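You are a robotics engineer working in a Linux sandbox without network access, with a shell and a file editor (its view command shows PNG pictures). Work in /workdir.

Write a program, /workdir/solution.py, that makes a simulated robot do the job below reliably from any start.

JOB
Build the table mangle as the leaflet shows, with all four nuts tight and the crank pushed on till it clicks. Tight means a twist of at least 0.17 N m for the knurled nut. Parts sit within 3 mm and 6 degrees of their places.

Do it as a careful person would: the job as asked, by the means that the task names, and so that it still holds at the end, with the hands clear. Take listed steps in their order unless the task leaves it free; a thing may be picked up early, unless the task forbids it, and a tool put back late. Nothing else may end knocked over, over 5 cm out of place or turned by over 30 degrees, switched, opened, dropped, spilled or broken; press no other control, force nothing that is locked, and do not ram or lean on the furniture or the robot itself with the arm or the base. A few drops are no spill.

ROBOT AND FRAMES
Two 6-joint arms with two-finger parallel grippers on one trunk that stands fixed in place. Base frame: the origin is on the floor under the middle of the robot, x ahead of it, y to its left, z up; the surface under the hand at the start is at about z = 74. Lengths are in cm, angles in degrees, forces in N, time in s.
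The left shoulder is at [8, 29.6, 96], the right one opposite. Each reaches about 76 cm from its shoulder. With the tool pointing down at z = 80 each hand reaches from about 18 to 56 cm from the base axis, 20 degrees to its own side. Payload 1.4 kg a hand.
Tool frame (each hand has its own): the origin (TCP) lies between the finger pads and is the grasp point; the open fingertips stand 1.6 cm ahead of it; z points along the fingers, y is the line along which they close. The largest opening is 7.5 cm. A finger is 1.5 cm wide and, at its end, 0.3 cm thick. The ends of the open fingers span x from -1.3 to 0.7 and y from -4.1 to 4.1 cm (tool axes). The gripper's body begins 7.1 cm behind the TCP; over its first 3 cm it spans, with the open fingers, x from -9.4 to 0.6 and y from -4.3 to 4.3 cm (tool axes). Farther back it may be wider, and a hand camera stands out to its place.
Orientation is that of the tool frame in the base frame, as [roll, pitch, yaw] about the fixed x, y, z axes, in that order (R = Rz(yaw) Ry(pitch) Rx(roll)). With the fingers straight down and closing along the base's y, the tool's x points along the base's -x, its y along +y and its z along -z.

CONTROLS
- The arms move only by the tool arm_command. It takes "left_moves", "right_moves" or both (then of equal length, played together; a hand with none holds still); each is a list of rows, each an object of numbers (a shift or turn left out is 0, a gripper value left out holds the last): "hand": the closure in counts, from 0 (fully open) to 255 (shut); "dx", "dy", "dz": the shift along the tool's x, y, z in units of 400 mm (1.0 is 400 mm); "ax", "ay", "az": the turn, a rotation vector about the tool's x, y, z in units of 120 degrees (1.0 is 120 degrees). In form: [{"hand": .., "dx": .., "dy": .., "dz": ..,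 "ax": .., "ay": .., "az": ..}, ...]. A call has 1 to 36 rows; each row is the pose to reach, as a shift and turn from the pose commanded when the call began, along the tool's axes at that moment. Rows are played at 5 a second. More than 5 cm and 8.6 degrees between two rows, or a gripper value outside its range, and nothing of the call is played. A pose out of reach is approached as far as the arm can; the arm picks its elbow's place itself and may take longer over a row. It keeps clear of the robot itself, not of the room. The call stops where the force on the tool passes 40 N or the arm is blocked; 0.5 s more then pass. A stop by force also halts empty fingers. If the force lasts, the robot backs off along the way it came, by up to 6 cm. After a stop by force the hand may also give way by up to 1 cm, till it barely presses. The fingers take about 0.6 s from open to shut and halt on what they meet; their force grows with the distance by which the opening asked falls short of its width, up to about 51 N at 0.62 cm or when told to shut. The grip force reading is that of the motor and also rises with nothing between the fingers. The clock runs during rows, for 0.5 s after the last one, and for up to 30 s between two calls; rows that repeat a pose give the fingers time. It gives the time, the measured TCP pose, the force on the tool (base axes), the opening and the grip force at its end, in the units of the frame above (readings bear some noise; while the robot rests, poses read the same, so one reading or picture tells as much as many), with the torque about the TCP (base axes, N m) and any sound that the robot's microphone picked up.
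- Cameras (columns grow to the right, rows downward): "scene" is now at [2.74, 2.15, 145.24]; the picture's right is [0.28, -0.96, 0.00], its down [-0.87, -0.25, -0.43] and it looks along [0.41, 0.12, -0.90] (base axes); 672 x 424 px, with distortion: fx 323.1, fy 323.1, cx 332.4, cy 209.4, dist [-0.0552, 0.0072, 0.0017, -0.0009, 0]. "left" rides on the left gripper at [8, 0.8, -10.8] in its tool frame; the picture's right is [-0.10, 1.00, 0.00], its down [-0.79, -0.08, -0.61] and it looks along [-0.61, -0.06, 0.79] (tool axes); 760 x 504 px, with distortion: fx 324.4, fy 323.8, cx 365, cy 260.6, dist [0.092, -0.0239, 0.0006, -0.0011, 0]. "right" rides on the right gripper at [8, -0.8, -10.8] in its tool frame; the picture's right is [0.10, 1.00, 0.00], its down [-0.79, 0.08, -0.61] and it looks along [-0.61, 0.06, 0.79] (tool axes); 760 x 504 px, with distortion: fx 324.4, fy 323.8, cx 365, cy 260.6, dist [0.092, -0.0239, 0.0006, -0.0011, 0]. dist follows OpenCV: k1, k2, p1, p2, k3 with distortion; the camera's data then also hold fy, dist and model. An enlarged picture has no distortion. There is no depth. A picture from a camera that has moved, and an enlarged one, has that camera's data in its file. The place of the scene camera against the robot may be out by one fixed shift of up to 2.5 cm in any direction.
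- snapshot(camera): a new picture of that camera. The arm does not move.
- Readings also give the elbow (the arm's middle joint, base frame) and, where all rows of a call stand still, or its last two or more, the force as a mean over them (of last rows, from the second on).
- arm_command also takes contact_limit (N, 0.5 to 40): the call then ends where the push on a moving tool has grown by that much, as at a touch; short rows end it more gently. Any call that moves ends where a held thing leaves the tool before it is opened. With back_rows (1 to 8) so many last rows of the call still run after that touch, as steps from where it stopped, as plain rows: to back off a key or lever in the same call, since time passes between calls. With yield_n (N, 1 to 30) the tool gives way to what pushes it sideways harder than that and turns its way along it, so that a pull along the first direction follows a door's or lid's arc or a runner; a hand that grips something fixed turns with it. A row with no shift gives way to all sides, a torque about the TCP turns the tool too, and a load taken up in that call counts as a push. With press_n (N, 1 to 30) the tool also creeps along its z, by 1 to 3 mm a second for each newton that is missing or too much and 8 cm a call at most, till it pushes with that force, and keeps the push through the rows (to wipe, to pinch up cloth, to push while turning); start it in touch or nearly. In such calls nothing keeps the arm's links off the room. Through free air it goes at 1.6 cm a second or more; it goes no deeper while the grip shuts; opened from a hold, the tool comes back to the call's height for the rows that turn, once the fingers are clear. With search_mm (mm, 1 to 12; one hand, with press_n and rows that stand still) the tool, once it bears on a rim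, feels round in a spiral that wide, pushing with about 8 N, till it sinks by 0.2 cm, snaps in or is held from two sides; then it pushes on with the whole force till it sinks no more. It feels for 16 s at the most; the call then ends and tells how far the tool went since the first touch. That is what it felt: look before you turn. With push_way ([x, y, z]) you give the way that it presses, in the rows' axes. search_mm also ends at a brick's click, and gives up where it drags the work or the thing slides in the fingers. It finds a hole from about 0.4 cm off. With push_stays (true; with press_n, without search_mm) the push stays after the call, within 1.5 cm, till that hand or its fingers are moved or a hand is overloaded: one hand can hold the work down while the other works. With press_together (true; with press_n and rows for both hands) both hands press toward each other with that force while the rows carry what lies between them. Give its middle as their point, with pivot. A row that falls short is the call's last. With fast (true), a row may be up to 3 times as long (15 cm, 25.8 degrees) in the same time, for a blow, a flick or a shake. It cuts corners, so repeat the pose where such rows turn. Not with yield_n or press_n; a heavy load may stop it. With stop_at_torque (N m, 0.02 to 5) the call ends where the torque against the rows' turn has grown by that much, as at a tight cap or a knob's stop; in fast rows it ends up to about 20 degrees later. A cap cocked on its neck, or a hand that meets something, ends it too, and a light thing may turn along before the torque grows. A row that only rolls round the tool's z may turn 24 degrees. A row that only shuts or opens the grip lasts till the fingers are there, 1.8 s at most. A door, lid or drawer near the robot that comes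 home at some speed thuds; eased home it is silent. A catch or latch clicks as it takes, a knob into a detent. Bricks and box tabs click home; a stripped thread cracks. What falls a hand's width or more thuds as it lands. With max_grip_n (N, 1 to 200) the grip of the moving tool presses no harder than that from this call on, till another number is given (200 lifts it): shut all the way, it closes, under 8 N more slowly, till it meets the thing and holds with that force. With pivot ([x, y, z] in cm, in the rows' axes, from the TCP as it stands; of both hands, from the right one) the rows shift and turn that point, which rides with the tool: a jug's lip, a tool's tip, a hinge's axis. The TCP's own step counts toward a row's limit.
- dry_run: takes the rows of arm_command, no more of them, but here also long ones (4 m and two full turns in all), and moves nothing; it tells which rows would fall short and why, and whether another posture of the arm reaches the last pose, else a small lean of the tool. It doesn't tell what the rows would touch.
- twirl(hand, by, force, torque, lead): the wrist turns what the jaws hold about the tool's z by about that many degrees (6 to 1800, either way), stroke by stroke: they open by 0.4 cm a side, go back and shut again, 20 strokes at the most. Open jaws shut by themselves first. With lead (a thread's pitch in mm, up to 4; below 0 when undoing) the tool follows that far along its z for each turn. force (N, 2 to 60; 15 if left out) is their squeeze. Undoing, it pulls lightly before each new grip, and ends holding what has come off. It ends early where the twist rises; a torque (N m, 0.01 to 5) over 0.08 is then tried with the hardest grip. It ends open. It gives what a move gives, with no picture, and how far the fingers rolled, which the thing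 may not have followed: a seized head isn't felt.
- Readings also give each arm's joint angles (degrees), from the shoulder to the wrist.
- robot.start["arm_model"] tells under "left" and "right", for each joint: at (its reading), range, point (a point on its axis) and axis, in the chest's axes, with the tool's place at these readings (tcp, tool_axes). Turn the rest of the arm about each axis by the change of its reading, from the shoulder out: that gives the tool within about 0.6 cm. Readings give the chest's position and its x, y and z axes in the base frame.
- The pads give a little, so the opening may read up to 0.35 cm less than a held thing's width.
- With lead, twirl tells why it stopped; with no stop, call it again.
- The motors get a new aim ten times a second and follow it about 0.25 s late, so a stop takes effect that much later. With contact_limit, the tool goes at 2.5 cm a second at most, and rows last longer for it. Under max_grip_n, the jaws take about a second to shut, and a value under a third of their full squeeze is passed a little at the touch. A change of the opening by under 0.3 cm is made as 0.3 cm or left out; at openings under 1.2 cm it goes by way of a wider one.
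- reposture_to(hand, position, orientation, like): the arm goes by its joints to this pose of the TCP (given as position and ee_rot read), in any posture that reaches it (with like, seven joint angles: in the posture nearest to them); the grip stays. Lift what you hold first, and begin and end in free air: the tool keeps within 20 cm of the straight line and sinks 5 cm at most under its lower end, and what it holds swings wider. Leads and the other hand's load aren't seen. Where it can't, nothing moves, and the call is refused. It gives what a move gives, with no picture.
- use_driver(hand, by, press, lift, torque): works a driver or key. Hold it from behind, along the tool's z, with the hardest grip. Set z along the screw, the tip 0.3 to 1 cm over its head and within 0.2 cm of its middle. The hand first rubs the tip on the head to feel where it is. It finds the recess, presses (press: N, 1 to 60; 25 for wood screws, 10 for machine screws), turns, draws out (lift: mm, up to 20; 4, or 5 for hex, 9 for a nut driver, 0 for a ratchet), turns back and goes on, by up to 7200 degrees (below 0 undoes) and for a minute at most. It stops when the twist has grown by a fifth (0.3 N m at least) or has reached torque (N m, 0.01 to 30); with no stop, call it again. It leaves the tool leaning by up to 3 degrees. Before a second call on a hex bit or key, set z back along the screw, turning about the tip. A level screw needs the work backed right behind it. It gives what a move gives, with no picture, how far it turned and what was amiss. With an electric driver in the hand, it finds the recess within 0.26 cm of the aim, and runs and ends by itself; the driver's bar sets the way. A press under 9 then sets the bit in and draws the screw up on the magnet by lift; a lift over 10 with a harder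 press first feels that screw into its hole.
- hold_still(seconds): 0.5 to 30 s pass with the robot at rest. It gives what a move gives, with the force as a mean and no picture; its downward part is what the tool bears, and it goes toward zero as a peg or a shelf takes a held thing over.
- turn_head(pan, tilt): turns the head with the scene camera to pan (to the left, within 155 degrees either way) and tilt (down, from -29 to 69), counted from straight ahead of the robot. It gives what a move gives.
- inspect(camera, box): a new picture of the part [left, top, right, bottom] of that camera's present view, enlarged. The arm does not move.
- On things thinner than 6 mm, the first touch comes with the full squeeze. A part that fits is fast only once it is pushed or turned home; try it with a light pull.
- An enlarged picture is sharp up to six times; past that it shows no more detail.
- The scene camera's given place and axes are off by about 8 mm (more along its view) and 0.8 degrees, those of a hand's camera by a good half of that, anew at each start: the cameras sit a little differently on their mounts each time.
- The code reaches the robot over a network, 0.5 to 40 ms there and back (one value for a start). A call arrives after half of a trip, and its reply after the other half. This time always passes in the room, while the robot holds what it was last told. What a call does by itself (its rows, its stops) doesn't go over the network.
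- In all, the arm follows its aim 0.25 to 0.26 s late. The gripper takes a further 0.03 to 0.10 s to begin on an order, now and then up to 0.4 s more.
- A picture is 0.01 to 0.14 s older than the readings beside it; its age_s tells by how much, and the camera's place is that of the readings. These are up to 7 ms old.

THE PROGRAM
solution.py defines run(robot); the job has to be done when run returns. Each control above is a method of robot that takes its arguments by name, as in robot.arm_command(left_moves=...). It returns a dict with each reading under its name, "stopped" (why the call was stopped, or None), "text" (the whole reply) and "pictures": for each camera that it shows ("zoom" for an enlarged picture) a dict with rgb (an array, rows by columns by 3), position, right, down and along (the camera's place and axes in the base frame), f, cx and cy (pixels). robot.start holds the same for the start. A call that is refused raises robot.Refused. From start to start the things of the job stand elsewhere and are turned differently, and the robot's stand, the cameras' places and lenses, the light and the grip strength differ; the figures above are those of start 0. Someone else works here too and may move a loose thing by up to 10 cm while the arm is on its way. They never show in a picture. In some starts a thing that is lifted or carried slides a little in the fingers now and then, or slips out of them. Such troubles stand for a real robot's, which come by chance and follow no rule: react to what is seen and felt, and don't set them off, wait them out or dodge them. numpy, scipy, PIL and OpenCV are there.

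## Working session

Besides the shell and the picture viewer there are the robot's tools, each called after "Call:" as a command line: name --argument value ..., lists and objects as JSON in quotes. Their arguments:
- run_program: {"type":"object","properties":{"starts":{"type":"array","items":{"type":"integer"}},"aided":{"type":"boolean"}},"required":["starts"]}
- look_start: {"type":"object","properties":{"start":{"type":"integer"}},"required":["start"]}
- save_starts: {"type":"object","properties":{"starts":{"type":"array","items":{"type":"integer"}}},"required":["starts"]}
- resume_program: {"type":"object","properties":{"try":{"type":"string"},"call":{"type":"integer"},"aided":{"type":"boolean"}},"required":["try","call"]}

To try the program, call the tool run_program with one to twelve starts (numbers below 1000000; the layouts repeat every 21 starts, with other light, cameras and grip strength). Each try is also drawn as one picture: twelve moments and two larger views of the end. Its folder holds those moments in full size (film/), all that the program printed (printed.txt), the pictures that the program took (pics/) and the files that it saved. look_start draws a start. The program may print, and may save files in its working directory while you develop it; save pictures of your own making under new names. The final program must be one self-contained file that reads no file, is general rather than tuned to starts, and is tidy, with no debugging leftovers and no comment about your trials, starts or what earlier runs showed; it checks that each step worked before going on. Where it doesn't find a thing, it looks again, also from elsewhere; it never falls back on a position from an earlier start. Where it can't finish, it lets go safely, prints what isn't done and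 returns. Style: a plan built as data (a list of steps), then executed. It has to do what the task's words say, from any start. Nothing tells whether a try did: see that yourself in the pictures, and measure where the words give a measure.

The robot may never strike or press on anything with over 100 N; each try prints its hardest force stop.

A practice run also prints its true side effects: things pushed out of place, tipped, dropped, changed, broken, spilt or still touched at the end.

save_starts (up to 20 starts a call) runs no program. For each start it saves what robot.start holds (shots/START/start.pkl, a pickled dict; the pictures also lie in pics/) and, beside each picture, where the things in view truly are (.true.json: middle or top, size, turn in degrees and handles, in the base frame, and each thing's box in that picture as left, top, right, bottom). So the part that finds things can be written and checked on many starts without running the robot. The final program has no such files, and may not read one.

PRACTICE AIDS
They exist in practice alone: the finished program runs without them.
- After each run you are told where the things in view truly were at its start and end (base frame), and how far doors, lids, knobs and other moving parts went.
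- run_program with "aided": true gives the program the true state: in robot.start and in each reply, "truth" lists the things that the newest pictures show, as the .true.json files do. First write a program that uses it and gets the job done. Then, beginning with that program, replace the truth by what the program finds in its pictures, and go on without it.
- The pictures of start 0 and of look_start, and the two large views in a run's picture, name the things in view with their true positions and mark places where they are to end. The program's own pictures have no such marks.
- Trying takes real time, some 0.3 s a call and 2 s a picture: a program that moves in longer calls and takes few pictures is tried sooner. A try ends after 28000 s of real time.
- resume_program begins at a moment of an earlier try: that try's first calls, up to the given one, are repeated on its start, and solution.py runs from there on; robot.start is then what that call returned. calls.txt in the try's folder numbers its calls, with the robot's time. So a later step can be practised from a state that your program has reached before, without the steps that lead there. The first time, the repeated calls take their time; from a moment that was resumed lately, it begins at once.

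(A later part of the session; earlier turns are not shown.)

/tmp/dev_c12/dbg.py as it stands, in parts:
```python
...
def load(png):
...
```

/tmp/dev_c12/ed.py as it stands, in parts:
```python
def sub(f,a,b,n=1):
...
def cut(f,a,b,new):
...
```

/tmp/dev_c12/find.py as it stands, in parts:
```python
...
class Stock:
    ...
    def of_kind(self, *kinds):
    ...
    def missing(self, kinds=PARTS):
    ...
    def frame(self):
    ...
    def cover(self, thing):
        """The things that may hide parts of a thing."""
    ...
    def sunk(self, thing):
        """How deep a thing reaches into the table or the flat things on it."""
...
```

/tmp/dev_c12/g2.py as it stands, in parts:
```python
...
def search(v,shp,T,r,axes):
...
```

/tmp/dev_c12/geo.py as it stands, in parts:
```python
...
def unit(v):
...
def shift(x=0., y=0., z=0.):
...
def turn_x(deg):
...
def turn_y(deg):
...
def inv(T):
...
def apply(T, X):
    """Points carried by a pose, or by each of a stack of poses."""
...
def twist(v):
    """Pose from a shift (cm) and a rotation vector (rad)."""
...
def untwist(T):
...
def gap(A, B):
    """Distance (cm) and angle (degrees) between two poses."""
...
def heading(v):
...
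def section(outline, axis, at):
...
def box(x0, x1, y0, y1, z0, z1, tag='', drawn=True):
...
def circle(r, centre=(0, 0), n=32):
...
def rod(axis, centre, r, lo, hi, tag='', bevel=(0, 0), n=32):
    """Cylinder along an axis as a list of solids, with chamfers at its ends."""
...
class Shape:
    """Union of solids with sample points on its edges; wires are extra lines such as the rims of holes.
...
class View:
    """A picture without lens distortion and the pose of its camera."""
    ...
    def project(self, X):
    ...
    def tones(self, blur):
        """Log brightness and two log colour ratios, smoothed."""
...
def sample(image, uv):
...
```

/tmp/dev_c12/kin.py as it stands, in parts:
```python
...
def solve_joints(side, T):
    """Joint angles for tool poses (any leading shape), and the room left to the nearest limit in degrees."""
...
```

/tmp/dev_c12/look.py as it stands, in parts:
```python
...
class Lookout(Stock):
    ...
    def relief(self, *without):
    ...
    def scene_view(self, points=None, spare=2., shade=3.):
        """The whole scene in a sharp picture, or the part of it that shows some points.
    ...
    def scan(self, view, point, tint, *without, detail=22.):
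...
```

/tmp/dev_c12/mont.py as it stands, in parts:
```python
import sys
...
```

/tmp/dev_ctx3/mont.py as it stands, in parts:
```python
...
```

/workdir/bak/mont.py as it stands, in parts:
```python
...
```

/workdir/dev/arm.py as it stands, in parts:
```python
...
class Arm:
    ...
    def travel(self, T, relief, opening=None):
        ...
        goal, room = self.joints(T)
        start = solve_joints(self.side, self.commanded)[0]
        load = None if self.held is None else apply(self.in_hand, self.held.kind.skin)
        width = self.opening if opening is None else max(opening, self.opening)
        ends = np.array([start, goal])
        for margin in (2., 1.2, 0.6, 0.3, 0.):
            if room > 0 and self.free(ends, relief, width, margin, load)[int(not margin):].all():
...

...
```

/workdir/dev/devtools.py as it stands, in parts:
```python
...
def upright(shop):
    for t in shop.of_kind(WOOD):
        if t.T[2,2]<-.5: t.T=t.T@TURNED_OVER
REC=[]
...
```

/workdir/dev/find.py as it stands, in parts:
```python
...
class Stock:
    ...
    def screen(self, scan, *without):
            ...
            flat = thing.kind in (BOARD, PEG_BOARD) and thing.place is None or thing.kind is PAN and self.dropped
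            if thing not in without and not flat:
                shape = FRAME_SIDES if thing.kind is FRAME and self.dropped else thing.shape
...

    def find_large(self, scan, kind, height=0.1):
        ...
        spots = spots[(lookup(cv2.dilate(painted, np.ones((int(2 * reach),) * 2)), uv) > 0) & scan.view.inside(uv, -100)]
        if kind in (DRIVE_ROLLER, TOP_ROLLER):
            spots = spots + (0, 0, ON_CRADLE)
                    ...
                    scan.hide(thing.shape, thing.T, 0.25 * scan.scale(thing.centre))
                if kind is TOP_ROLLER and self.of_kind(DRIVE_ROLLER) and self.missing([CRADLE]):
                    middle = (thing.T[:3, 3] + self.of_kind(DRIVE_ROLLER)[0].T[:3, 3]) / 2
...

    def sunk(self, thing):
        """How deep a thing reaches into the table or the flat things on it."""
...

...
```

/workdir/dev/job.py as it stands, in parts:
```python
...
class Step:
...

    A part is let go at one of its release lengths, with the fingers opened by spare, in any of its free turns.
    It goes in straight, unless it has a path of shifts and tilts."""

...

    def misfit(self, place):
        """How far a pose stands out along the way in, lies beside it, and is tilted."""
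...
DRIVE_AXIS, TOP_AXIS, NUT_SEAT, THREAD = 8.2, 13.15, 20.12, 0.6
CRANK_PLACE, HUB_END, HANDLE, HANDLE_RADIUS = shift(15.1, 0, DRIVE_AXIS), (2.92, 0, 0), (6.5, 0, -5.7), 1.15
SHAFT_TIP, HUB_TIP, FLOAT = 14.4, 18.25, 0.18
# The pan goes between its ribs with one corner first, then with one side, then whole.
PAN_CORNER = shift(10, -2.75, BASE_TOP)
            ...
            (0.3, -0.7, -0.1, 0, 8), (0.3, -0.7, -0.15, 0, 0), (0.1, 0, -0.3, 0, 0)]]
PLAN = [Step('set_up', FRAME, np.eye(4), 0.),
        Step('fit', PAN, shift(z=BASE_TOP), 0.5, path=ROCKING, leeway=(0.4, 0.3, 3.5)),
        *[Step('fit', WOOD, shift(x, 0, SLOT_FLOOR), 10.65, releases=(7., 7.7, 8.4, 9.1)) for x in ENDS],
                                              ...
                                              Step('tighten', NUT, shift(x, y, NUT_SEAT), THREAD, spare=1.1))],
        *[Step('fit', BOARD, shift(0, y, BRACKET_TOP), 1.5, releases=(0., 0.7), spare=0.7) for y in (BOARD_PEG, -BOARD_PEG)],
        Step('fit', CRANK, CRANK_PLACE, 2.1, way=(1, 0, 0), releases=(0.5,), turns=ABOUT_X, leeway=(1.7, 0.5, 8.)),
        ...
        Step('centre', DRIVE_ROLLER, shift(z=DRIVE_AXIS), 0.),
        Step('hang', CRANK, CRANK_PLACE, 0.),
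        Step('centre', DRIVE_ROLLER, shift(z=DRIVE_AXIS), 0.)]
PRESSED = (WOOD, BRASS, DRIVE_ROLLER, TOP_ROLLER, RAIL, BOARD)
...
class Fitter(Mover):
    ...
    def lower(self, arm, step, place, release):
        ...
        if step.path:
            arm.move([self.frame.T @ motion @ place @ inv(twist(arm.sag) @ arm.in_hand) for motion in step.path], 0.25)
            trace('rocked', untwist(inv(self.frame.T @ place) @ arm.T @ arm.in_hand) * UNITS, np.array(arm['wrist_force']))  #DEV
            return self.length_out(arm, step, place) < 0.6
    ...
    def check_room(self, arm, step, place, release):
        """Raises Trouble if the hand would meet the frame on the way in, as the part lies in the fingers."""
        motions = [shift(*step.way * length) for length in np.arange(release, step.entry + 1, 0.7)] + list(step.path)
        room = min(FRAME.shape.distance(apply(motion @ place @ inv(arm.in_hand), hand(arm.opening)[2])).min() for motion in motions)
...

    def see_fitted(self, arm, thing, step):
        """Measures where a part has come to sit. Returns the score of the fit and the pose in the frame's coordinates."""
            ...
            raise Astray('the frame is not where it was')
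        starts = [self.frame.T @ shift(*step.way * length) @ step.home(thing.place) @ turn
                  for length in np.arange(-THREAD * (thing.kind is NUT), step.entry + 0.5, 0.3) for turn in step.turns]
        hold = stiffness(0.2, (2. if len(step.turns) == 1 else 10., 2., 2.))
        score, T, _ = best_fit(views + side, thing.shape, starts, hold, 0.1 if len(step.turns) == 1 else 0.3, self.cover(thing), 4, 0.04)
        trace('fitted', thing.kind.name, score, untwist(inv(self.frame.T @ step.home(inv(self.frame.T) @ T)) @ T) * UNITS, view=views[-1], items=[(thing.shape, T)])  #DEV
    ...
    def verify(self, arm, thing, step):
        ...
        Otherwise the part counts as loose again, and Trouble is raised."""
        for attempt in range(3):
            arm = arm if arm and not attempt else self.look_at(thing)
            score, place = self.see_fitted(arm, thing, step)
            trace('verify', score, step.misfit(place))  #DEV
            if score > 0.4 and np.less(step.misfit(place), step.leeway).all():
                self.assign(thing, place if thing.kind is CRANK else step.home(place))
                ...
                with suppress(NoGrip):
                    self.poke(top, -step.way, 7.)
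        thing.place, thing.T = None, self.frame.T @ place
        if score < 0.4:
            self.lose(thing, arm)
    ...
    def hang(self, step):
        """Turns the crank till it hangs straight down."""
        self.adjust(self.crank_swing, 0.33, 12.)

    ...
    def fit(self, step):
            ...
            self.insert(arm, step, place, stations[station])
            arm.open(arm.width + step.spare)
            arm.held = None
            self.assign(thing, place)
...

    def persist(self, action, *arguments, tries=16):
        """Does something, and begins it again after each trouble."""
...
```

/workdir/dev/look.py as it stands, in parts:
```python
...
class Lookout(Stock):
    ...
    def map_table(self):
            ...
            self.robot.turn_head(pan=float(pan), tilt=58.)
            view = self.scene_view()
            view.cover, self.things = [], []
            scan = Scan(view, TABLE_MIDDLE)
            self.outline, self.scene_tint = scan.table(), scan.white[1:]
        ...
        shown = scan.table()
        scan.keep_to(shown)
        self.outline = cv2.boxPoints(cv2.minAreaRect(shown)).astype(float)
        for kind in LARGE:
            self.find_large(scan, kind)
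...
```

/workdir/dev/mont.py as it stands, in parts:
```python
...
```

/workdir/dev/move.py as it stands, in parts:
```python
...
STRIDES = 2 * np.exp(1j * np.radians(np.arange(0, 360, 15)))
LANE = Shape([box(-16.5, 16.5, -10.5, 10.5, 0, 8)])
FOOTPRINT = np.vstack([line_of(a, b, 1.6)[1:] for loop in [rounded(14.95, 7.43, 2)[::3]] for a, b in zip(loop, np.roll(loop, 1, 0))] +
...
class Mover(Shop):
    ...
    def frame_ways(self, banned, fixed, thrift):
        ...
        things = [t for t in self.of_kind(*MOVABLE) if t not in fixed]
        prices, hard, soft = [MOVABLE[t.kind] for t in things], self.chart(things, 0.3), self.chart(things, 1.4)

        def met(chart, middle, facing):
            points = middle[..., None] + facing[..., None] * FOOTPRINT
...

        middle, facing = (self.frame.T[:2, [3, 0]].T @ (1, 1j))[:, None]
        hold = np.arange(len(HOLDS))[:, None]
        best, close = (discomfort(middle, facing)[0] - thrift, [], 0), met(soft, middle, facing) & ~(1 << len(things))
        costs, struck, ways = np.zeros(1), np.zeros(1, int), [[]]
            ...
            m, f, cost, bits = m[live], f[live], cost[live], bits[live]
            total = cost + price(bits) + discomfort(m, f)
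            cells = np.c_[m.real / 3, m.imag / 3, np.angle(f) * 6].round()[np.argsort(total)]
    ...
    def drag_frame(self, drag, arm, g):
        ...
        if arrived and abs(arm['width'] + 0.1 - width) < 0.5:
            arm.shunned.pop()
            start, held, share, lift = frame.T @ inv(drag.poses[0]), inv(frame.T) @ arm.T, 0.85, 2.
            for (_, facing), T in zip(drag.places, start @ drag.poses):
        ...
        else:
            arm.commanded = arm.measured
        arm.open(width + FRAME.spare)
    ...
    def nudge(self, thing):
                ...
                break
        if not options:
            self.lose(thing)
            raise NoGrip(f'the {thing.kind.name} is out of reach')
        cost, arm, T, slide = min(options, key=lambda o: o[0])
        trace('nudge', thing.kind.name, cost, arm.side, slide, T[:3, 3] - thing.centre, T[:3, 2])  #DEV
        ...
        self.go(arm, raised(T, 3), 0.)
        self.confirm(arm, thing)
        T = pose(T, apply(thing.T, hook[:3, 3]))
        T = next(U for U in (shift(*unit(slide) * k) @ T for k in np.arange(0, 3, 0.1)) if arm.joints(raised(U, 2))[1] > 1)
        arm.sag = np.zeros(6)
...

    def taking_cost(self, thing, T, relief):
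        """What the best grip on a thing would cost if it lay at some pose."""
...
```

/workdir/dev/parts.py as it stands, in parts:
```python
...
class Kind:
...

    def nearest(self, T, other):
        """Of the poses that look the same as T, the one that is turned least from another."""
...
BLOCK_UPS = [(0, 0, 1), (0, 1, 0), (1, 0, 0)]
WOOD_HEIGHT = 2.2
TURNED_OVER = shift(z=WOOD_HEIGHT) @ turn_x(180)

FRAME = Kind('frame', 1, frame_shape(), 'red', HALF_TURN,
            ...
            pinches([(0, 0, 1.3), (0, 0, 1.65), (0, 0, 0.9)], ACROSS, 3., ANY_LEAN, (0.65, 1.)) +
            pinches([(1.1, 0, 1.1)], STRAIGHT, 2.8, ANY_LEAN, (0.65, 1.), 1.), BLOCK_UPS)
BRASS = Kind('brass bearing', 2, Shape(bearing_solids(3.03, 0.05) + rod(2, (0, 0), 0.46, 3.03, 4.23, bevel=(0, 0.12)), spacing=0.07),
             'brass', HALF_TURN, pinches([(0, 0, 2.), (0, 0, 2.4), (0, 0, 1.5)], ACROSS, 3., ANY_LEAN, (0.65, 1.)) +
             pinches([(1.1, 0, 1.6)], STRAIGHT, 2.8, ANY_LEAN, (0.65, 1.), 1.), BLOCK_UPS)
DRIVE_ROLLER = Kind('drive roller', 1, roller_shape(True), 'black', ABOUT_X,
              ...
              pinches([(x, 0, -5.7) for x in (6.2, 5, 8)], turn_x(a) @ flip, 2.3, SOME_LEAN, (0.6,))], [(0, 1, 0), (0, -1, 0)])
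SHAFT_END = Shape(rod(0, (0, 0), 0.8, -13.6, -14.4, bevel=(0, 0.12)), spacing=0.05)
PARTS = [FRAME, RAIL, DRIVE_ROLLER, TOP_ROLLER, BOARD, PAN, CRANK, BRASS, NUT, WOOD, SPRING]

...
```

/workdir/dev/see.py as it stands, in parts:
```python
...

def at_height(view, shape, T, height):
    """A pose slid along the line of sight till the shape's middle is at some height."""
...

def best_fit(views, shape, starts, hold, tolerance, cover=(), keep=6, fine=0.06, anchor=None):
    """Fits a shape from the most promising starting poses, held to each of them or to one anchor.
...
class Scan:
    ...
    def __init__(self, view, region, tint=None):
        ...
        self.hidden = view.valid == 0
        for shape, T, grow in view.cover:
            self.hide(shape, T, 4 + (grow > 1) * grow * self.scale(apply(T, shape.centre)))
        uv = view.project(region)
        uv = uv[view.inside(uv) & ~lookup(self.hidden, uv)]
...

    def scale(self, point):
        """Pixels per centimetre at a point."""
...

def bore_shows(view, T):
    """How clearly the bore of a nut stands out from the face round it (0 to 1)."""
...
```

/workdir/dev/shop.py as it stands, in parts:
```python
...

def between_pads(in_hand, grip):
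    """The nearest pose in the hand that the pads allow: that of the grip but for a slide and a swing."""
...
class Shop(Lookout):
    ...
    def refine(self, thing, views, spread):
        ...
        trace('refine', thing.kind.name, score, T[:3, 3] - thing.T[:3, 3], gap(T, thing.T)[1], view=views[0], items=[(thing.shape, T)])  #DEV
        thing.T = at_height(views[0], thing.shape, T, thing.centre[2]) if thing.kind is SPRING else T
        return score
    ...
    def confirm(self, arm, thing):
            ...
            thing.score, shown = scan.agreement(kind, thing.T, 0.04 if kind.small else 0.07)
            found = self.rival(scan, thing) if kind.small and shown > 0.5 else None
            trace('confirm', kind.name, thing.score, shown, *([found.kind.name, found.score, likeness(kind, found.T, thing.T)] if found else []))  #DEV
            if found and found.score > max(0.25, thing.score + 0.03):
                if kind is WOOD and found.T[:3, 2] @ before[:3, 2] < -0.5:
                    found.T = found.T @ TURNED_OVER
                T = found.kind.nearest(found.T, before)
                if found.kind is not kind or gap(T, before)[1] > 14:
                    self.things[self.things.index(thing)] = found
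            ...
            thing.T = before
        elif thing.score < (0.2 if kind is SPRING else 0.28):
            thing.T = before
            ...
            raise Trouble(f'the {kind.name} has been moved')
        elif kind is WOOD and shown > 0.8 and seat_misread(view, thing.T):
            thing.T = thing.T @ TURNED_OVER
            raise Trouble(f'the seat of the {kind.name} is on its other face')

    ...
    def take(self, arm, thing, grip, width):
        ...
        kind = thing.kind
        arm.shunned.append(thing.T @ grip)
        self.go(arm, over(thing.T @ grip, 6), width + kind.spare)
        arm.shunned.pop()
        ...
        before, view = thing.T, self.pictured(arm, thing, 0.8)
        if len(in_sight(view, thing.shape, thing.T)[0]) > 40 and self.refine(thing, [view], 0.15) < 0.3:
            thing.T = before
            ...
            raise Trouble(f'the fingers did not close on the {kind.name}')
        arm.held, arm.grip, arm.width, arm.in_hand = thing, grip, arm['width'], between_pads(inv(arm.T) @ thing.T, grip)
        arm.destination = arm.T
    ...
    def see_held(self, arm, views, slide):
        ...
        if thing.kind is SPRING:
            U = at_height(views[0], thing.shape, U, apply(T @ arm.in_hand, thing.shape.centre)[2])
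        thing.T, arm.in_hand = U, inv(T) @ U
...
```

```bash
cd /workdir; n=$(grep -n '#336' runs/044_start22/log.txt | head -1 | cut -d: -f2 | cut -d' ' -f1 | tr -d c); W=150 ./L 044_start22 $((n-12)) $((n+62)) ' (sided|room|rest|side|frame|missing|small) ' | head -50; cd dev; rm -f ../pics/m.png; python3 mont.py 4 0.5 ../runs/044_start22/dbg/{336,337,339,340,341,344,347,348}.jpg
```

```text
c1038 refine nut .64 [-.10 .22 0] 1.08 #334
c1038 confirm nut .70 1.00 knurled nut .71 .05
c1042 nudged [-4.14 -15.45 -.82] [2.10 .30 -.50]
c1046 TROUBLE no grip is to be had on the nut
c1046 legs nut 2 18.76 right leans 44.98 -45.00 [57.57 -26.16 75.17] [37.00 -1.00 74.00]
c1049 refine nut .69 [-.02 .15 .02] .99 #336
c1049 confirm nut .76 1.00 knurled nut .75 .04
c1052 refine nut .65 [-.02 .04 -.08] .14 #337
c1054 gripped nut 2.18 50.90 [.02 .11 -.03 .01 .07 -.09]
c1058 held nut .71 [-.03 0 0 -.01 -.11 .01] #338
c1061 legs nut 1 2.67 left leans -15.00 -14.49 [37.00 -1.00 74.80] [40.65 30.66 94.79]
c1067 refine nut .63 [-.13 -.56 -.04] 1.02 #339
c1067 confirm nut .56 1.00 knurled nut .44 .98
c1070 refine nut .65 [-.03 -.02 -.04] .05 #340
c1072 gripped nut 2.18 51.10 [.16 .06 .06 -.19 .11 -.23]
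c1079 held nut .67 [-.19 -.01 .56 0 -.91 0] #341
c1080   ERR nut [.03 -.15 -.54] tilt 1.49 [177, 0, 0]
c1080 align nut 1.90 .69 [-.11 .01 1.24 -.12 -1.45 .24] 
c1086 held nut .64 [-.17 -.01 .53 -.06 -.88 -.07] #344
c1087   ERR nut [-.01 -.10 -.57] tilt .78 [178, 0, 0]
c1087 align nut 1.05 .07 [.15 .05 1.11 .09 -.61 -.08] 
c1088 lower .15 [.02 .09 .23 .10 -.21 -.10] [-.80 .30 .10]
c1089 lower -.02 [.01 .06 .15 .10 .09 -.11] [1.40 .10 2.00]
c1091 held nut .62 [-.15 -.01 .51 -.11 -1.28 -.06] #347
c1092   ERR nut [.01 -.06 -.51] tilt .47 [179, 0, 0]
c1092 in? [.15 .11 .17 .07 .28 .06]
c1093 REPLY arm_command {} t: 1997.8 | heard: thud
c1094 REPLY arm_command {} t: 1999.0 | heard: thud, thud
c1097 fitted nut .15 [-.21 -.08 -.12 -.21 -.45 0] #352
c1097 verify .15 (-.11 .23 .50)
c1102 fitted nut .14 [.10 .13 -.61 -.35 .57 0] #355
c1102 verify .14 (-.60 .17 .66)
c1107 fitted nut .16 [.07 .11 -.66 -.73 .37 0] #358
c1107 verify .16 (-.64 .14 .82)
c1109 small
c1109 TROUBLE the nut does not sit in its place
```

View /workdir/pics/m.png

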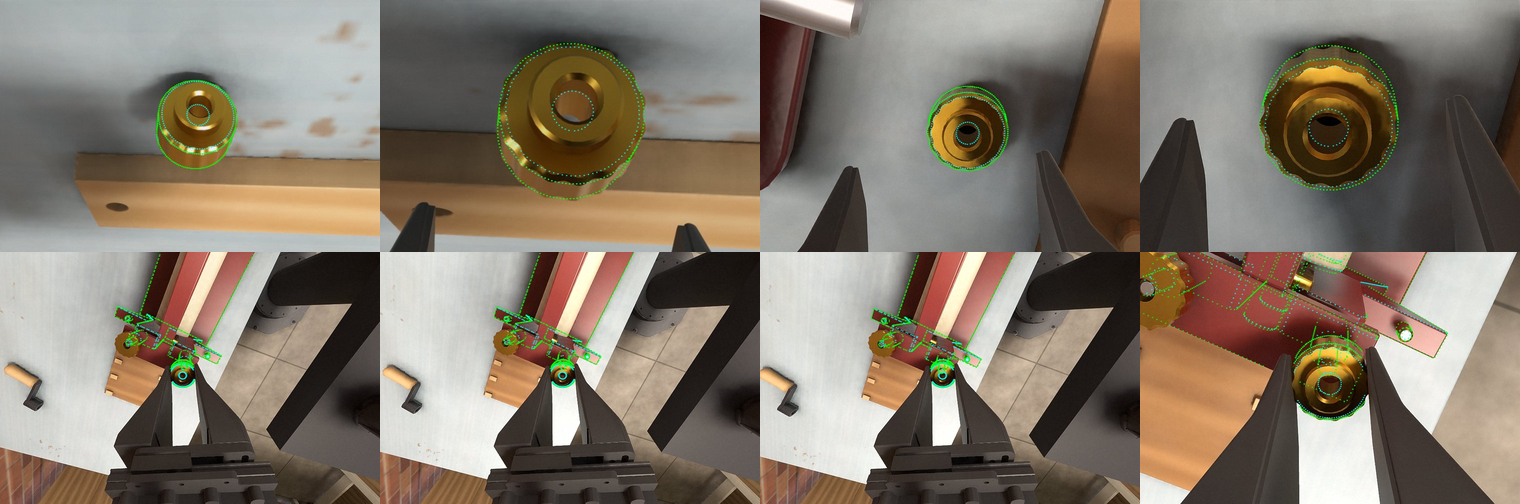

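```bash
cd /workdir/dev; cat > u3.py <<'E'
from u1 import *
import re
def ringness(view,T):
    eye=apply(inv(T),view.T[:3,3]);c=unit(eye-NUT.shape.centre)[2]
    rings=np.array([section(circle(r,n=24),2,NUT.shape.hi[2]*(eye[2]>0)) for r in np.arange(.5,.96,.03)])
    uv=view.project(apply(T,rings));tones=sample(view.tones(.9),uv)
    st=np.linalg.norm(tones[2:]-tones[:-2],axis=-1).max(0)
    return c,np.percentile(st,25),np.median(st),view.f/np.linalg.norm(eye)
out=[]
for f in sorted(glob.glob('/workdir/runs/04[34]_*/log.txt')):
    run=f.split('/')[-2];js=[(p,json.load(open(p))) for p in sorted(glob.glob('/workdir/runs/'+run+'/pics/*_zoom.json'))]
    for l in open(f):
        m=re.search(r'(refine|fitted) knurled nut ([\d.]+) .*#(\d+)',l)
        if m and float(m.group(2))>.3:
            n=int(m.group(3));M=pickle.load(open('/workdir/runs/%s/dbg/%03d.pkl'%(run,n),'rb'))
            ref=cv2.imread('/workdir/runs/%s/dbg/%03d.jpg'%(run,n)).astype(float)
            c=[(np.abs(cv2.imread(p[:-4]+'png')-ref).mean(),p,j) for p,j in js if abs(j['f']-M['f'])<.6 and abs(j['cx']-M['c'][0])<.6 and abs(j['cy']-M['c'][1])<.6]
            if not c: continue
            _,p,j=min(c,key=lambda x:x[0]);v=View(dict(j,rgb=cv2.imread(p[:-4]+'png')[...,::-1]),M['T'])
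            out.append((run,n,m.group(1),float(m.group(2)),*ringness(v,M['items'][0])))
pickle.dump(out,open('/tmp/rings.pkl','wb'))
a=[o for o in out if o[4]>.45];print(len(a),np.percentile([o[5] for o in a],[50,80,90]))
for o in sorted(a,key=lambda o:-o[5])[:16]: print(o[0][4:],*o[1:4],np.round(o[4:],2))
print('collar')
for o in sorted([o for o in out if o[4]<-.3],key=lambda o:o[5])[:14]: print(o[0][4:],*o[1:4],np.round(o[4:],2))
E
time python3 u3.py
```

```text
108 [0.05 0.07 0.09]
start22 340 refine 0.65 [  0.95   0.64   0.73 108.47]
start22 339 refine 0.63 [ 0.97  0.54  0.66 63.44]
start28 471 refine 0.55 [  0.69   0.34   0.47 117.5 ]
start22 337 refine 0.65 [  0.94   0.27   0.38 110.54]
start28 470 refine 0.55 [ 0.79  0.22  0.28 59.6 ]
start22 336 refine 0.69 [ 0.85  0.19  0.57 56.66]
start22 333 refine 0.5 [ 0.95  0.11  0.27 60.91]
start37 255 fitted 0.71 [ 0.78  0.1   0.12 72.33]
start26 262 refine 0.63 [ 1.    0.1   0.32 61.77]
start26 266 refine 0.8 [  0.66   0.1    0.12 120.94]
start31 288 refine 0.72 [  0.95   0.09   0.1  111.08]
start28 339 refine 0.44 [ 0.96  0.09  0.11 63.42]
start31 273 fitted 0.73 [ 0.78  0.08  0.1  74.6 ]
start26 265 refine 0.8 [ 0.77  0.08  0.1  60.29]
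start40 268 fitted 0.5 [ 0.73  0.08  0.09 73.95]
start37 300 refine 0.81 [ 0.73  0.07  0.08 59.33]
collar
start28 435 refine 0.59 [-0.64  0.27  0.55 67.7 ]
start22 334 refine 0.64 [-0.7   0.43  0.6  67.03]
start28 457 refine 0.63 [-0.83  0.44  0.54 71.01]
start28 411 refine 0.67 [-0.68  0.44  0.72 66.09]
start28 423 refine 0.65 [-0.84  0.46  0.74 65.11]
start28 399 refine 0.65 [-0.69  0.56  0.98 63.28]
start28 446 refine 0.66 [-0.58  0.56  0.68 63.54]
start28 376 refine 0.67 [-0.68  0.57  0.92 60.97]
real	0m20.574s
user	0m11.895s
sys	0m0.917s
```

```bash
cd /workdir/dev; mkdir -p ../bak/c13; cp *.py ../bak/c13/; cat > /tmp/e.py <<'E'
from ed import *
# A
sub('arm.py','''        start = solve_joints(self.side, self.commanded)[0]
        load =''','''        start = solve_joints(self.side, self.commanded)[0]
        closing = [] if opening is None else np.arange(opening, self.opening - 0.5)
        if len(closing) and all(self.free(start, relief, width, 0.6, shy=False) for width in closing):
            self.open(opening)
        load =''')
# B
sub('parts.py','pinches([(1.1, 0, 1.1)], STRAIGHT','pinches([(1.1, 0, 1.1), (-1.1, 0, 1.1)], STRAIGHT')
sub('parts.py','pinches([(1.1, 0, 1.6)], STRAIGHT','pinches([(1.1, 0, 1.6), (-1.1, 0, 1.6)], STRAIGHT')
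sub('parts.py','''WOOD_HEIGHT = 2.2
TURNED_OVER = shift(z=WOOD_HEIGHT) @ turn_x(180)
''','''WOOD_HEIGHT = 2.2
''')
sub('parts.py','''    def nearest(self, T, other):''','''    def turned_over(self, T):
        return T @ shift(z=self.shape.hi[2]) @ turn_x(180)

    def nearest(self, T, other):''')
sub('parts.py','rod(0, (0, 0), 0.8, -13.6, -14.4, bevel','rod(0, (0, 0), 0.8, -13.6, -14.47, bevel')
sub('devtools.py','t.T=t.T@TURNED_OVER','t.T=WOOD.turned_over(t.T)')
# F
cut('see.py','def at_height(','def best_fit(','''def slid_toward(view, shape, T, point, firmness):
    """A pose slid along the line of sight till the shape's middle is nearest to a point; heights count firmness times."""
    ray, weights = apply(T, shape.centre) - view.T[:3, 3], np.array([1, 1, firmness ** 2])
    return shift(*ray * ((point - view.T[:3, 3]) * weights @ ray / (ray * weights @ ray) - 1)) @ T


''')
sub('shop.py','at_height(views[0], thing.shape, T, thing.centre[2]) if','slid_toward(views[0], thing.shape, T, thing.centre, 1 + 5 * spread) if')
sub('shop.py','U = at_height(views[0], thing.shape, U, apply(T @ arm.in_hand, thing.shape.centre)[2])','U = slid_toward(views[0], thing.shape, U, apply(T @ arm.in_hand, thing.shape.centre), 2.5)')
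# J collar
sub('see.py','def bore_shows(view, T):','''def collar_misread(view, T):
    """Whether a nut shows the rim of its collar on the face that the pose has flat, or the other way."""
    eye = apply(inv(T), view.T[:3, 3])
    if abs(unit(eye - NUT.shape.centre)[2]) < 0.5:
        return False
    rings = np.array([section(circle(r, n=24), 2, NUT.shape.hi[2] * (eye[2] > 0)) for r in np.arange(0.5, 0.96, 0.03)])
    tones = sample(view.tones(0.9), view.project(apply(T, rings)))
    rim = np.median(np.linalg.norm(tones[2:] - tones[:-2], axis=-1).max(0))
    trace('collar', eye[2] > 0, rim)  #DEV
    return rim > 0.22 if eye[2] > 0 else rim < 0.14


def bore_shows(view, T):''')
sub('shop.py','found.T = found.T @ TURNED_OVER','found.T = WOOD.turned_over(found.T)')
sub('shop.py','''                if kind is WOOD and found.T[:3, 2] @ before[:3, 2] < -0.5:
                    found.T = WOOD.turned_over(found.T)
''','''                if kind in MISREAD and found.kind is kind and found.T[:3, 2] @ before[:3, 2] < -0.9 + 0.4 * (kind is WOOD):
                    found.T = kind.turned_over(found.T)
''') if 0 else None
sub('shop.py','''        elif kind is WOOD and shown > 0.8 and seat_misread(view, thing.T):
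            thing.T = thing.T @ TURNED_OVER
            raise Trouble(f'the seat of the {kind.name} is on its other face')''','''        elif shown > 0.8 and (kind is WOOD and seat_misread(view, thing.T) or kind is NUT and collar_misread(view, thing.T)):
            thing.T = kind.turned_over(thing.T)
            raise Trouble(f'the {kind.name} lies the other way round')''')
sub('shop.py','''                if found.kind is not kind or gap(T, before)[1] > 14:''','''                if found.kind is not kind or gap(T, before)[1] > 14:''')
sub('shop.py','''            found = self.rival(scan, thing) if kind.small and shown > 0.5 else None
''','''            found = self.rival(scan, thing) if kind.small and shown > 0.5 else None
            if found and found.kind is NUT and collar_misread(view, found.T):
                found.score -= 0.15
''')
sub('shop.py','elif thing.score < (0.2 if kind is SPRING else 0.28):','elif thing.score < least_score(kind):')
sub('shop.py','self.refine(thing, [view], 0.15) < 0.3:','self.refine(thing, [view], 0.15) < least_score(kind):')
sub('shop.py','def between_pads(','''def least_score(kind):
    """How well a close picture has to bear out a thing of some kind."""
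    return 0.2 if kind is SPRING else 0.28


def between_pads(''')
# G
sub('shop.py','''        self.confirm(arm, thing)
        arm.reach(over(thing.T @ grip, 2.2))''','''        self.confirm(arm, thing)
        arm.shunned.append(thing.T @ grip)
        arm.reach(over(thing.T @ grip, 2.2))''')
sub('shop.py','''            arm.shunned.append(thing.T @ grip)
            arm.commanded = arm.measured''','''            arm.commanded = arm.measured''')
sub('shop.py','''        arm.held, arm.grip, arm.width, arm.in_hand = thing''','''        arm.shunned.pop()
        arm.held, arm.grip, arm.width, arm.in_hand = thing''')
# E
sub('find.py','''            if thing not in without and not flat:''','''            if thing not in without and not flat and not (thing.kind is CRADLE and self.missing(ROLLERS)):''')
sub('find.py','if kind in (DRIVE_ROLLER, TOP_ROLLER):','if kind in ROLLERS:')
cut('find.py','                if kind is TOP_ROLLER and self.of_kind(DRIVE_ROLLER)','    def sunk(','''        rollers = [t.T for t in self.of_kind(*ROLLERS) if t.place is None]
        if len(rollers) == 2 and gap(*rollers)[0] < 12 and self.missing([CRADLE]):
            middle = np.mean(rollers, 0)[:3, 3]
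            self.things.append(Thing(CRADLE, on_table([middle[0], middle[1], heading(rollers[0][:, 0])])))
            scan.hide(CRADLE.shape, self.things[-1].T, 0.8 * scan.scale(middle))

''')
sub('parts.py','PARTS = [FRAME','ROLLERS = (DRIVE_ROLLER, TOP_ROLLER)\nPARTS = [FRAME')
sub('look.py','''            view = self.scene_view()
            view.cover, self.things = [], []
''','''            view = self.scene_view(shade=1.5)
            cover, view.cover, self.things = view.cover, [], []
''')
sub('look.py','''        scan.keep_to(shown)
''','''        scan.keep_to(shown)
        scan.hide_all(cover[1:])
''')
sub('see.py','''        for shape, T, grow in view.cover:
            self.hide(shape, T, 4 + (grow > 1) * grow * self.scale(apply(T, shape.centre)))
''','''        self.hide_all(view.cover)
''')
sub('see.py','''    def scale(self, point):''','''    def hide_all(self, cover):
        for shape, T, grow in cover:
            self.hide(shape, T, 4 + (grow > 1) * grow * self.scale(apply(T, shape.centre)))

    def scale(self, point):''')
# D
sub('move.py','''LANE = Shape([box(-16.5, 16.5, -10.5, 10.5, 0, 8)])''','''LANE, BERTH = Shape([box(-16.5, 16.5, -10.5, 10.5, 0, 8)]), Shape([box(-9, 9, -6.2, 6.2, 0, 8)])''')
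sub('move.py','''self.chart(things, 0.3), self.chart(things, 1.4)
''','''self.chart(things, 0.3), self.chart(things, 1.4)
        berths = Relief([(BERTH, on_table(level(t.T))) for t in self.of_kind(*ROLLERS)]).heights > TABLE + 1
''')
sub('move.py','''        middle, facing = (self.frame.T[:2, [3, 0]].T @ (1, 1j))[:, None]''','''        def drawback(middle, facing):
            return discomfort(middle, facing) + 6 * met(berths, middle, facing)

        middle, facing = (self.frame.T[:2, [3, 0]].T @ (1, 1j))[:, None]''')
sub('move.py','(discomfort(middle, facing)[0] - thrift','(drawback(middle, facing)[0] - thrift')
sub('move.py','price(bits) + discomfort(m, f)','price(bits) + drawback(m, f)')
# C
sub('move.py','''        if not options:
            self.lose(thing)
            raise NoGrip(f'the {thing.kind.name} is out of reach')
''','''        if not options:
            return self.make_room(thing)
''')
sub('move.py','''    def taking_cost(''','''    def make_room(self, thing):
        """Sets aside a loose thing that keeps the hands from another. If there is none, the other is looked for afresh."""
        for other in self.of_kind(*MOVABLE):
            if other is not thing and other.place is None and np.linalg.norm(other.centre - thing.centre) < 25:
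                if np.isfinite(self.taking_cost(thing, thing.T, self.relief(thing, other)) + self.taking_cost(other, other.T, self.relief(other))):
                    return self.clear_away(other, [(BERTH, on_table(level(thing.T)) @ turn) for turn in (STRAIGHT, ACROSS)])
        self.lose(thing)
        raise NoGrip(f'the {thing.kind.name} is out of reach')

    def taking_cost(''')
# H, I, K
cut('job.py','# The pan goes between its ribs','PLAN = [','''# The pan goes between its ribs with one corner first, is pushed against the end rib, then against the side rib, and laid flat.
PAN_CORNER = shift(10, -2.75, BASE_TOP)
ROCKING = [(PAN_CORNER @ shift(x, y, z) @ turn_y(pitch) @ turn_x(roll) @ inv(PAN_CORNER), force) for x, y, z, pitch, roll, *force in
           [(-0.45, 0.45, 0.85, 4, 9, 0, 0), (-0.45, 0.45, 0, 4, 9, 0, 0), (0, 0.45, 0, 3.5, 9, 3.5, 0), (0, 0.45, 0.22, 3, 9, 3.5, 0),
            (0, 0.45, 0.1, 0, 9, 3.5, 0), (0, 0, 0.05, 0, 9, 2.5, -4), (0, 0, 0.27, 0, 9, 2.5, -4), (0, 0, 0.12, 0, 0, 2.5, -4),
            (0, 0, -0.2, 0, 0, 1, -2), (0, 0, -0.2, 0, 0, 0, 0)]]
''')
sub('job.py','leeway=(0.4, 0.3, 3.5))','leeway=(0.26, 0.3, 3.5))')
sub('job.py','It goes in straight, unless it has a path of shifts and tilts.','It goes in straight, unless it has a path: motions, each with a level force.')
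sub('job.py','''releases=(0., 0.7), spare=0.7) for y in (BOARD_PEG, -BOARD_PEG)],''','''releases=(0., 0.7), spare=0.7, leeway=(0.45, 0.5, 5.))
          for y in (BOARD_PEG, -BOARD_PEG)],''')
sub('job.py','''        Step('hang', CRANK, CRANK_PLACE, 0.),
        Step('centre', DRIVE_ROLLER, shift(z=DRIVE_AXIS), 0.)]''','''        Step('hang', CRANK, CRANK_PLACE, 0.)]''')
sub('job.py','''            arm.move([self.frame.T @ motion @ place @ inv(twist(arm.sag) @ arm.in_hand) for motion in step.path], 0.25)
''','''            for motion, force in step.path:
                if arm.push(self.frame.T @ motion @ place @ inv(twist(arm.sag) @ arm.in_hand), self.frame.T[:3, :2] @ force):
                    return False
                trace('rock', untwist(inv(self.frame.T @ step.place) @ arm.T @ arm.in_hand @ inv(place) @ step.place) * UNITS, np.array(arm['wrist_force']) @ self.frame.T[:3, :3])  #DEV
''')
sub('job.py','+ list(step.path)','+ [motion for motion, _ in step.path]')
sub('job.py','for motion in step.path]\n            if step.action','for motion, _ in step.path]\n            if step.action')
sub('job.py','''    def misfit(self, place):''','''    def seats(self, place):
        """The poses in which a part may have come to sit: anywhere on its way in, and a large one also canted."""
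        home, shape = self.home(place), self.kind.shape
        lengths = np.arange(-THREAD * (self.kind is NUT), self.entry + 0.5, 0.3)
        seats = [shift(*self.way * length) @ home @ turn for length in lengths for turn in self.turns]
        if not self.kind.small and len(self.turns) == 1:
            seats += [raised(home, length / 2) @ turn(sign * math.degrees(length / 2 / half)) for length in lengths[1:] for sign in (1, -1)
                      for turn, half in ((turn_y, shape.hi[0]), (turn_x, shape.hi[1])) if length < 0.4 * half]
        return seats

    def misfit(self, place):''')
sub('job.py','''        starts = [self.frame.T @ shift(*step.way * length) @ step.home(thing.place) @ turn
                  for length in np.arange(-THREAD * (thing.kind is NUT), step.entry + 0.5, 0.3) for turn in step.turns]
''','''        starts = list(self.frame.T @ step.seats(thing.place))
''')
sub('job.py','else 0.3, self.cover(thing), 4, 0.04)','else 0.3, self.cover(thing), 6, 0.04)')
sub('job.py','''        for attempt in range(3):
            arm = arm if''','''        misfits = []
        for attempt in range(3):
            arm = arm if''')
sub('job.py','''            if score > 0.4 and np.less(step.misfit(place), step.leeway).all():''','''            misfits += [step.misfit(place)] * bool(score > 0.4)
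            if score > 0.4 and np.less([misfits[-1], np.median(misfits, 0)], step.leeway).all():''')
sub('job.py','''                    self.poke(top, -step.way, 7.)
''','''                    self.poke(top, -step.way, 7.)
                    misfits.clear()
''')
sub('job.py','''            arm.open(arm.width + step.spare)
            arm.held = None''','''            if step.kind is NUT:
                self.try_stud(arm, step, place)
            arm.open(arm.width + step.spare)
            arm.held = None''')
sub('job.py','''    def see_fitted(''','''    def try_stud(self, arm, step, place):
        """Makes sure that a held nut bears on the thread of its stud."""
        arm.glide([raised(arm.aim, -0.65)] * 2, 0.2, contact_limit=16.)
        trace('stud', self.length_out(arm, step, place), np.array(arm['wrist_force']))  #DEV
        if self.length_out(arm, step, place) < -0.45:
            raise Trouble('the nut has missed its stud')
        arm.move(arm.T @ inv(twist(arm.sag)))

    def see_fitted(''')
sub('job.py','HANDLE_RADIUS = shift(15.1, 0, DRIVE_AXIS), (2.92, 0, 0), (6.5, 0, -5.7), 1.15','HANDLE_RADIUS = shift(15.1, 0, DRIVE_AXIS), (2.92, 0, 0), (6.5, 0, -5.7), 1.45')
sub('job.py','self.adjust(self.crank_swing, 0.33, 12.)','self.adjust(self.crank_swing, 0.4, 12.)')
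sub('job.py','tries=16','tries=24')
E
PYTHONPATH=.:$PYTHONPATH python3 /tmp/e.py && python3 -c "from h1 import *; print(len(WOOD.grips),len(BRASS.grips))"; cat ed.py
```

```text
240 240
def sub(f,a,b,n=1):
    f='/workdir/dev/'+f;s=open(f).read();assert a in s,(f,a);open(f,'w').write(s.replace(a,b) if n==0 else s.replace(a,b,n))
def cut(f,a,b,new):
    f='/workdir/dev/'+f;s=open(f).read();i=s.index(a);j=s.index(b,i+1) if b else len(s);open(f,'w').write(s[:i]+new+s[j:])
```

```bash
cd /workdir/dev; ls; wc -l geo.py kin.py parts.py space.py arm.py see.py find.py look.py shop.py move.py job.py; cat build.py; cat e11.py; cat e13.py; ls ../runs | tail -30
```

```text
__pycache__
a1.pkl
a1.py
a2.py
a3.pkl
a3.py
a4.py
arm.py
build.py
c1.py
d1.py
d10.py
d2.py
d3.py
d4.py
d5.py
d6.py
d7.py
d8.py
d9.py
dbg.py
devtools.py
e1.py
e10.py
e11.py
e12.py
e13.py
e2.py
e3.py
e4.py
e5.py
e6.py
e7.py
e8.py
e9.py
ed.py
find.py
frame0.pkl
g1.py
g2.pkl
g2.py
geo.py
h1.py
job.py
k0.py
k1.py
kin.py
lib0.py
look.py
m1.py
m2.py
maps.py
mont.py
move.py
old
p1.py
parts.py
parts0.py
q1.py
q10.py
q11.py
q12.py
q13.py
q14.py
q2.py
q3.py
q4.py
q5.py
q6.py
q7.py
q8.py
q9.py
s1.py
s2.py
s3.py
s4.py
s5.py
s6.py
see.py
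shop.py
sight.pkl
space.py
t1.py
t10.py
t2.py
t3.py
t4.py
t5.py
t6.py
t7.py
t8.py
t9.py
u1.py
u2.py
u3.py
v1.py
v10.py
v11.py
v12.py
v2.py
v3.py
v4.py
v5.py
v6.py
v7.py
v8.py
v9.py
   511 geo.py
   106 kin.py
   188 parts.py
   109 space.py
   367 arm.py
   296 see.py
   129 find.py
   238 look.py
   326 shop.py
   401 move.py
   535 job.py
  3206 total
import re,sys
MODS='geo kin parts space arm see find look shop move job'.split()
def build(tail=None,final=False):
    imports=[];body=[]
    import os
    for m in [m for m in MODS if os.path.exists(f'/workdir/dev/{m}.py')]+([] if final else ['devtools'])+([tail] if tail else []):
        for l in open(f'/workdir/dev/{m}.py').read().rstrip().split('\n')+['','']:
            if re.match(r'from (%s|devtools) import \*'%'|'.join(MODS),l): continue
            if re.match(r'(import|from) \w',l):
                if l not in imports: imports.append(l)
                continue
            if final and l.rstrip().endswith('#DEV'): continue
            body.append(l)
    imports.sort(key=lambda l:(l.split()[1].split('.')[0] in('cv2','numpy','scipy'),l.startswith('from'),l))
    doc=open('/workdir/dev/doc.txt').read() if final else ''
    s=doc+'\n'.join(imports)+'\n\n'+'\n'.join(body).rstrip()+'\n'
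    s=re.sub(r'\n{4,}','\n\n\n',s)
    compile(s,'solution.py','exec');open('/workdir/solution.py','w').write(s);print(len(s.split('\n')),'lines')
if __name__=='__main__': build(None if sys.argv[1]=='final' else sys.argv[1],sys.argv[1]=='final')
from devtools import *
@guarded
def run(robot):
    shop=Fitter(robot);DEV['shop']=shop
    shop.prepare();save_state(shop,'map')
    do_steps(shop,robot,range(len(PLAN)),9)
    shop.clear_hands()
    if robot.truth: truth(robot,'')
from devtools import *
@guarded
def run(robot):
    shop=load_state('041_start33/state_4.pkl',robot)
    do_steps(shop,robot,[21,22],4)
032_start36
033_start29
033_start37
033_start38
033_start39
033_start40
034_start33
035_start28
036_start33
037_start30
037_start32
037_start33
037_start37
038_start33
039_start33
040_start33
041_start33
042_start33
043_start30
043_start32
043_start33
043_start37
044_start22
044_start23
044_start26
044_start27
044_start28
044_start31
044_start38
044_start40
```

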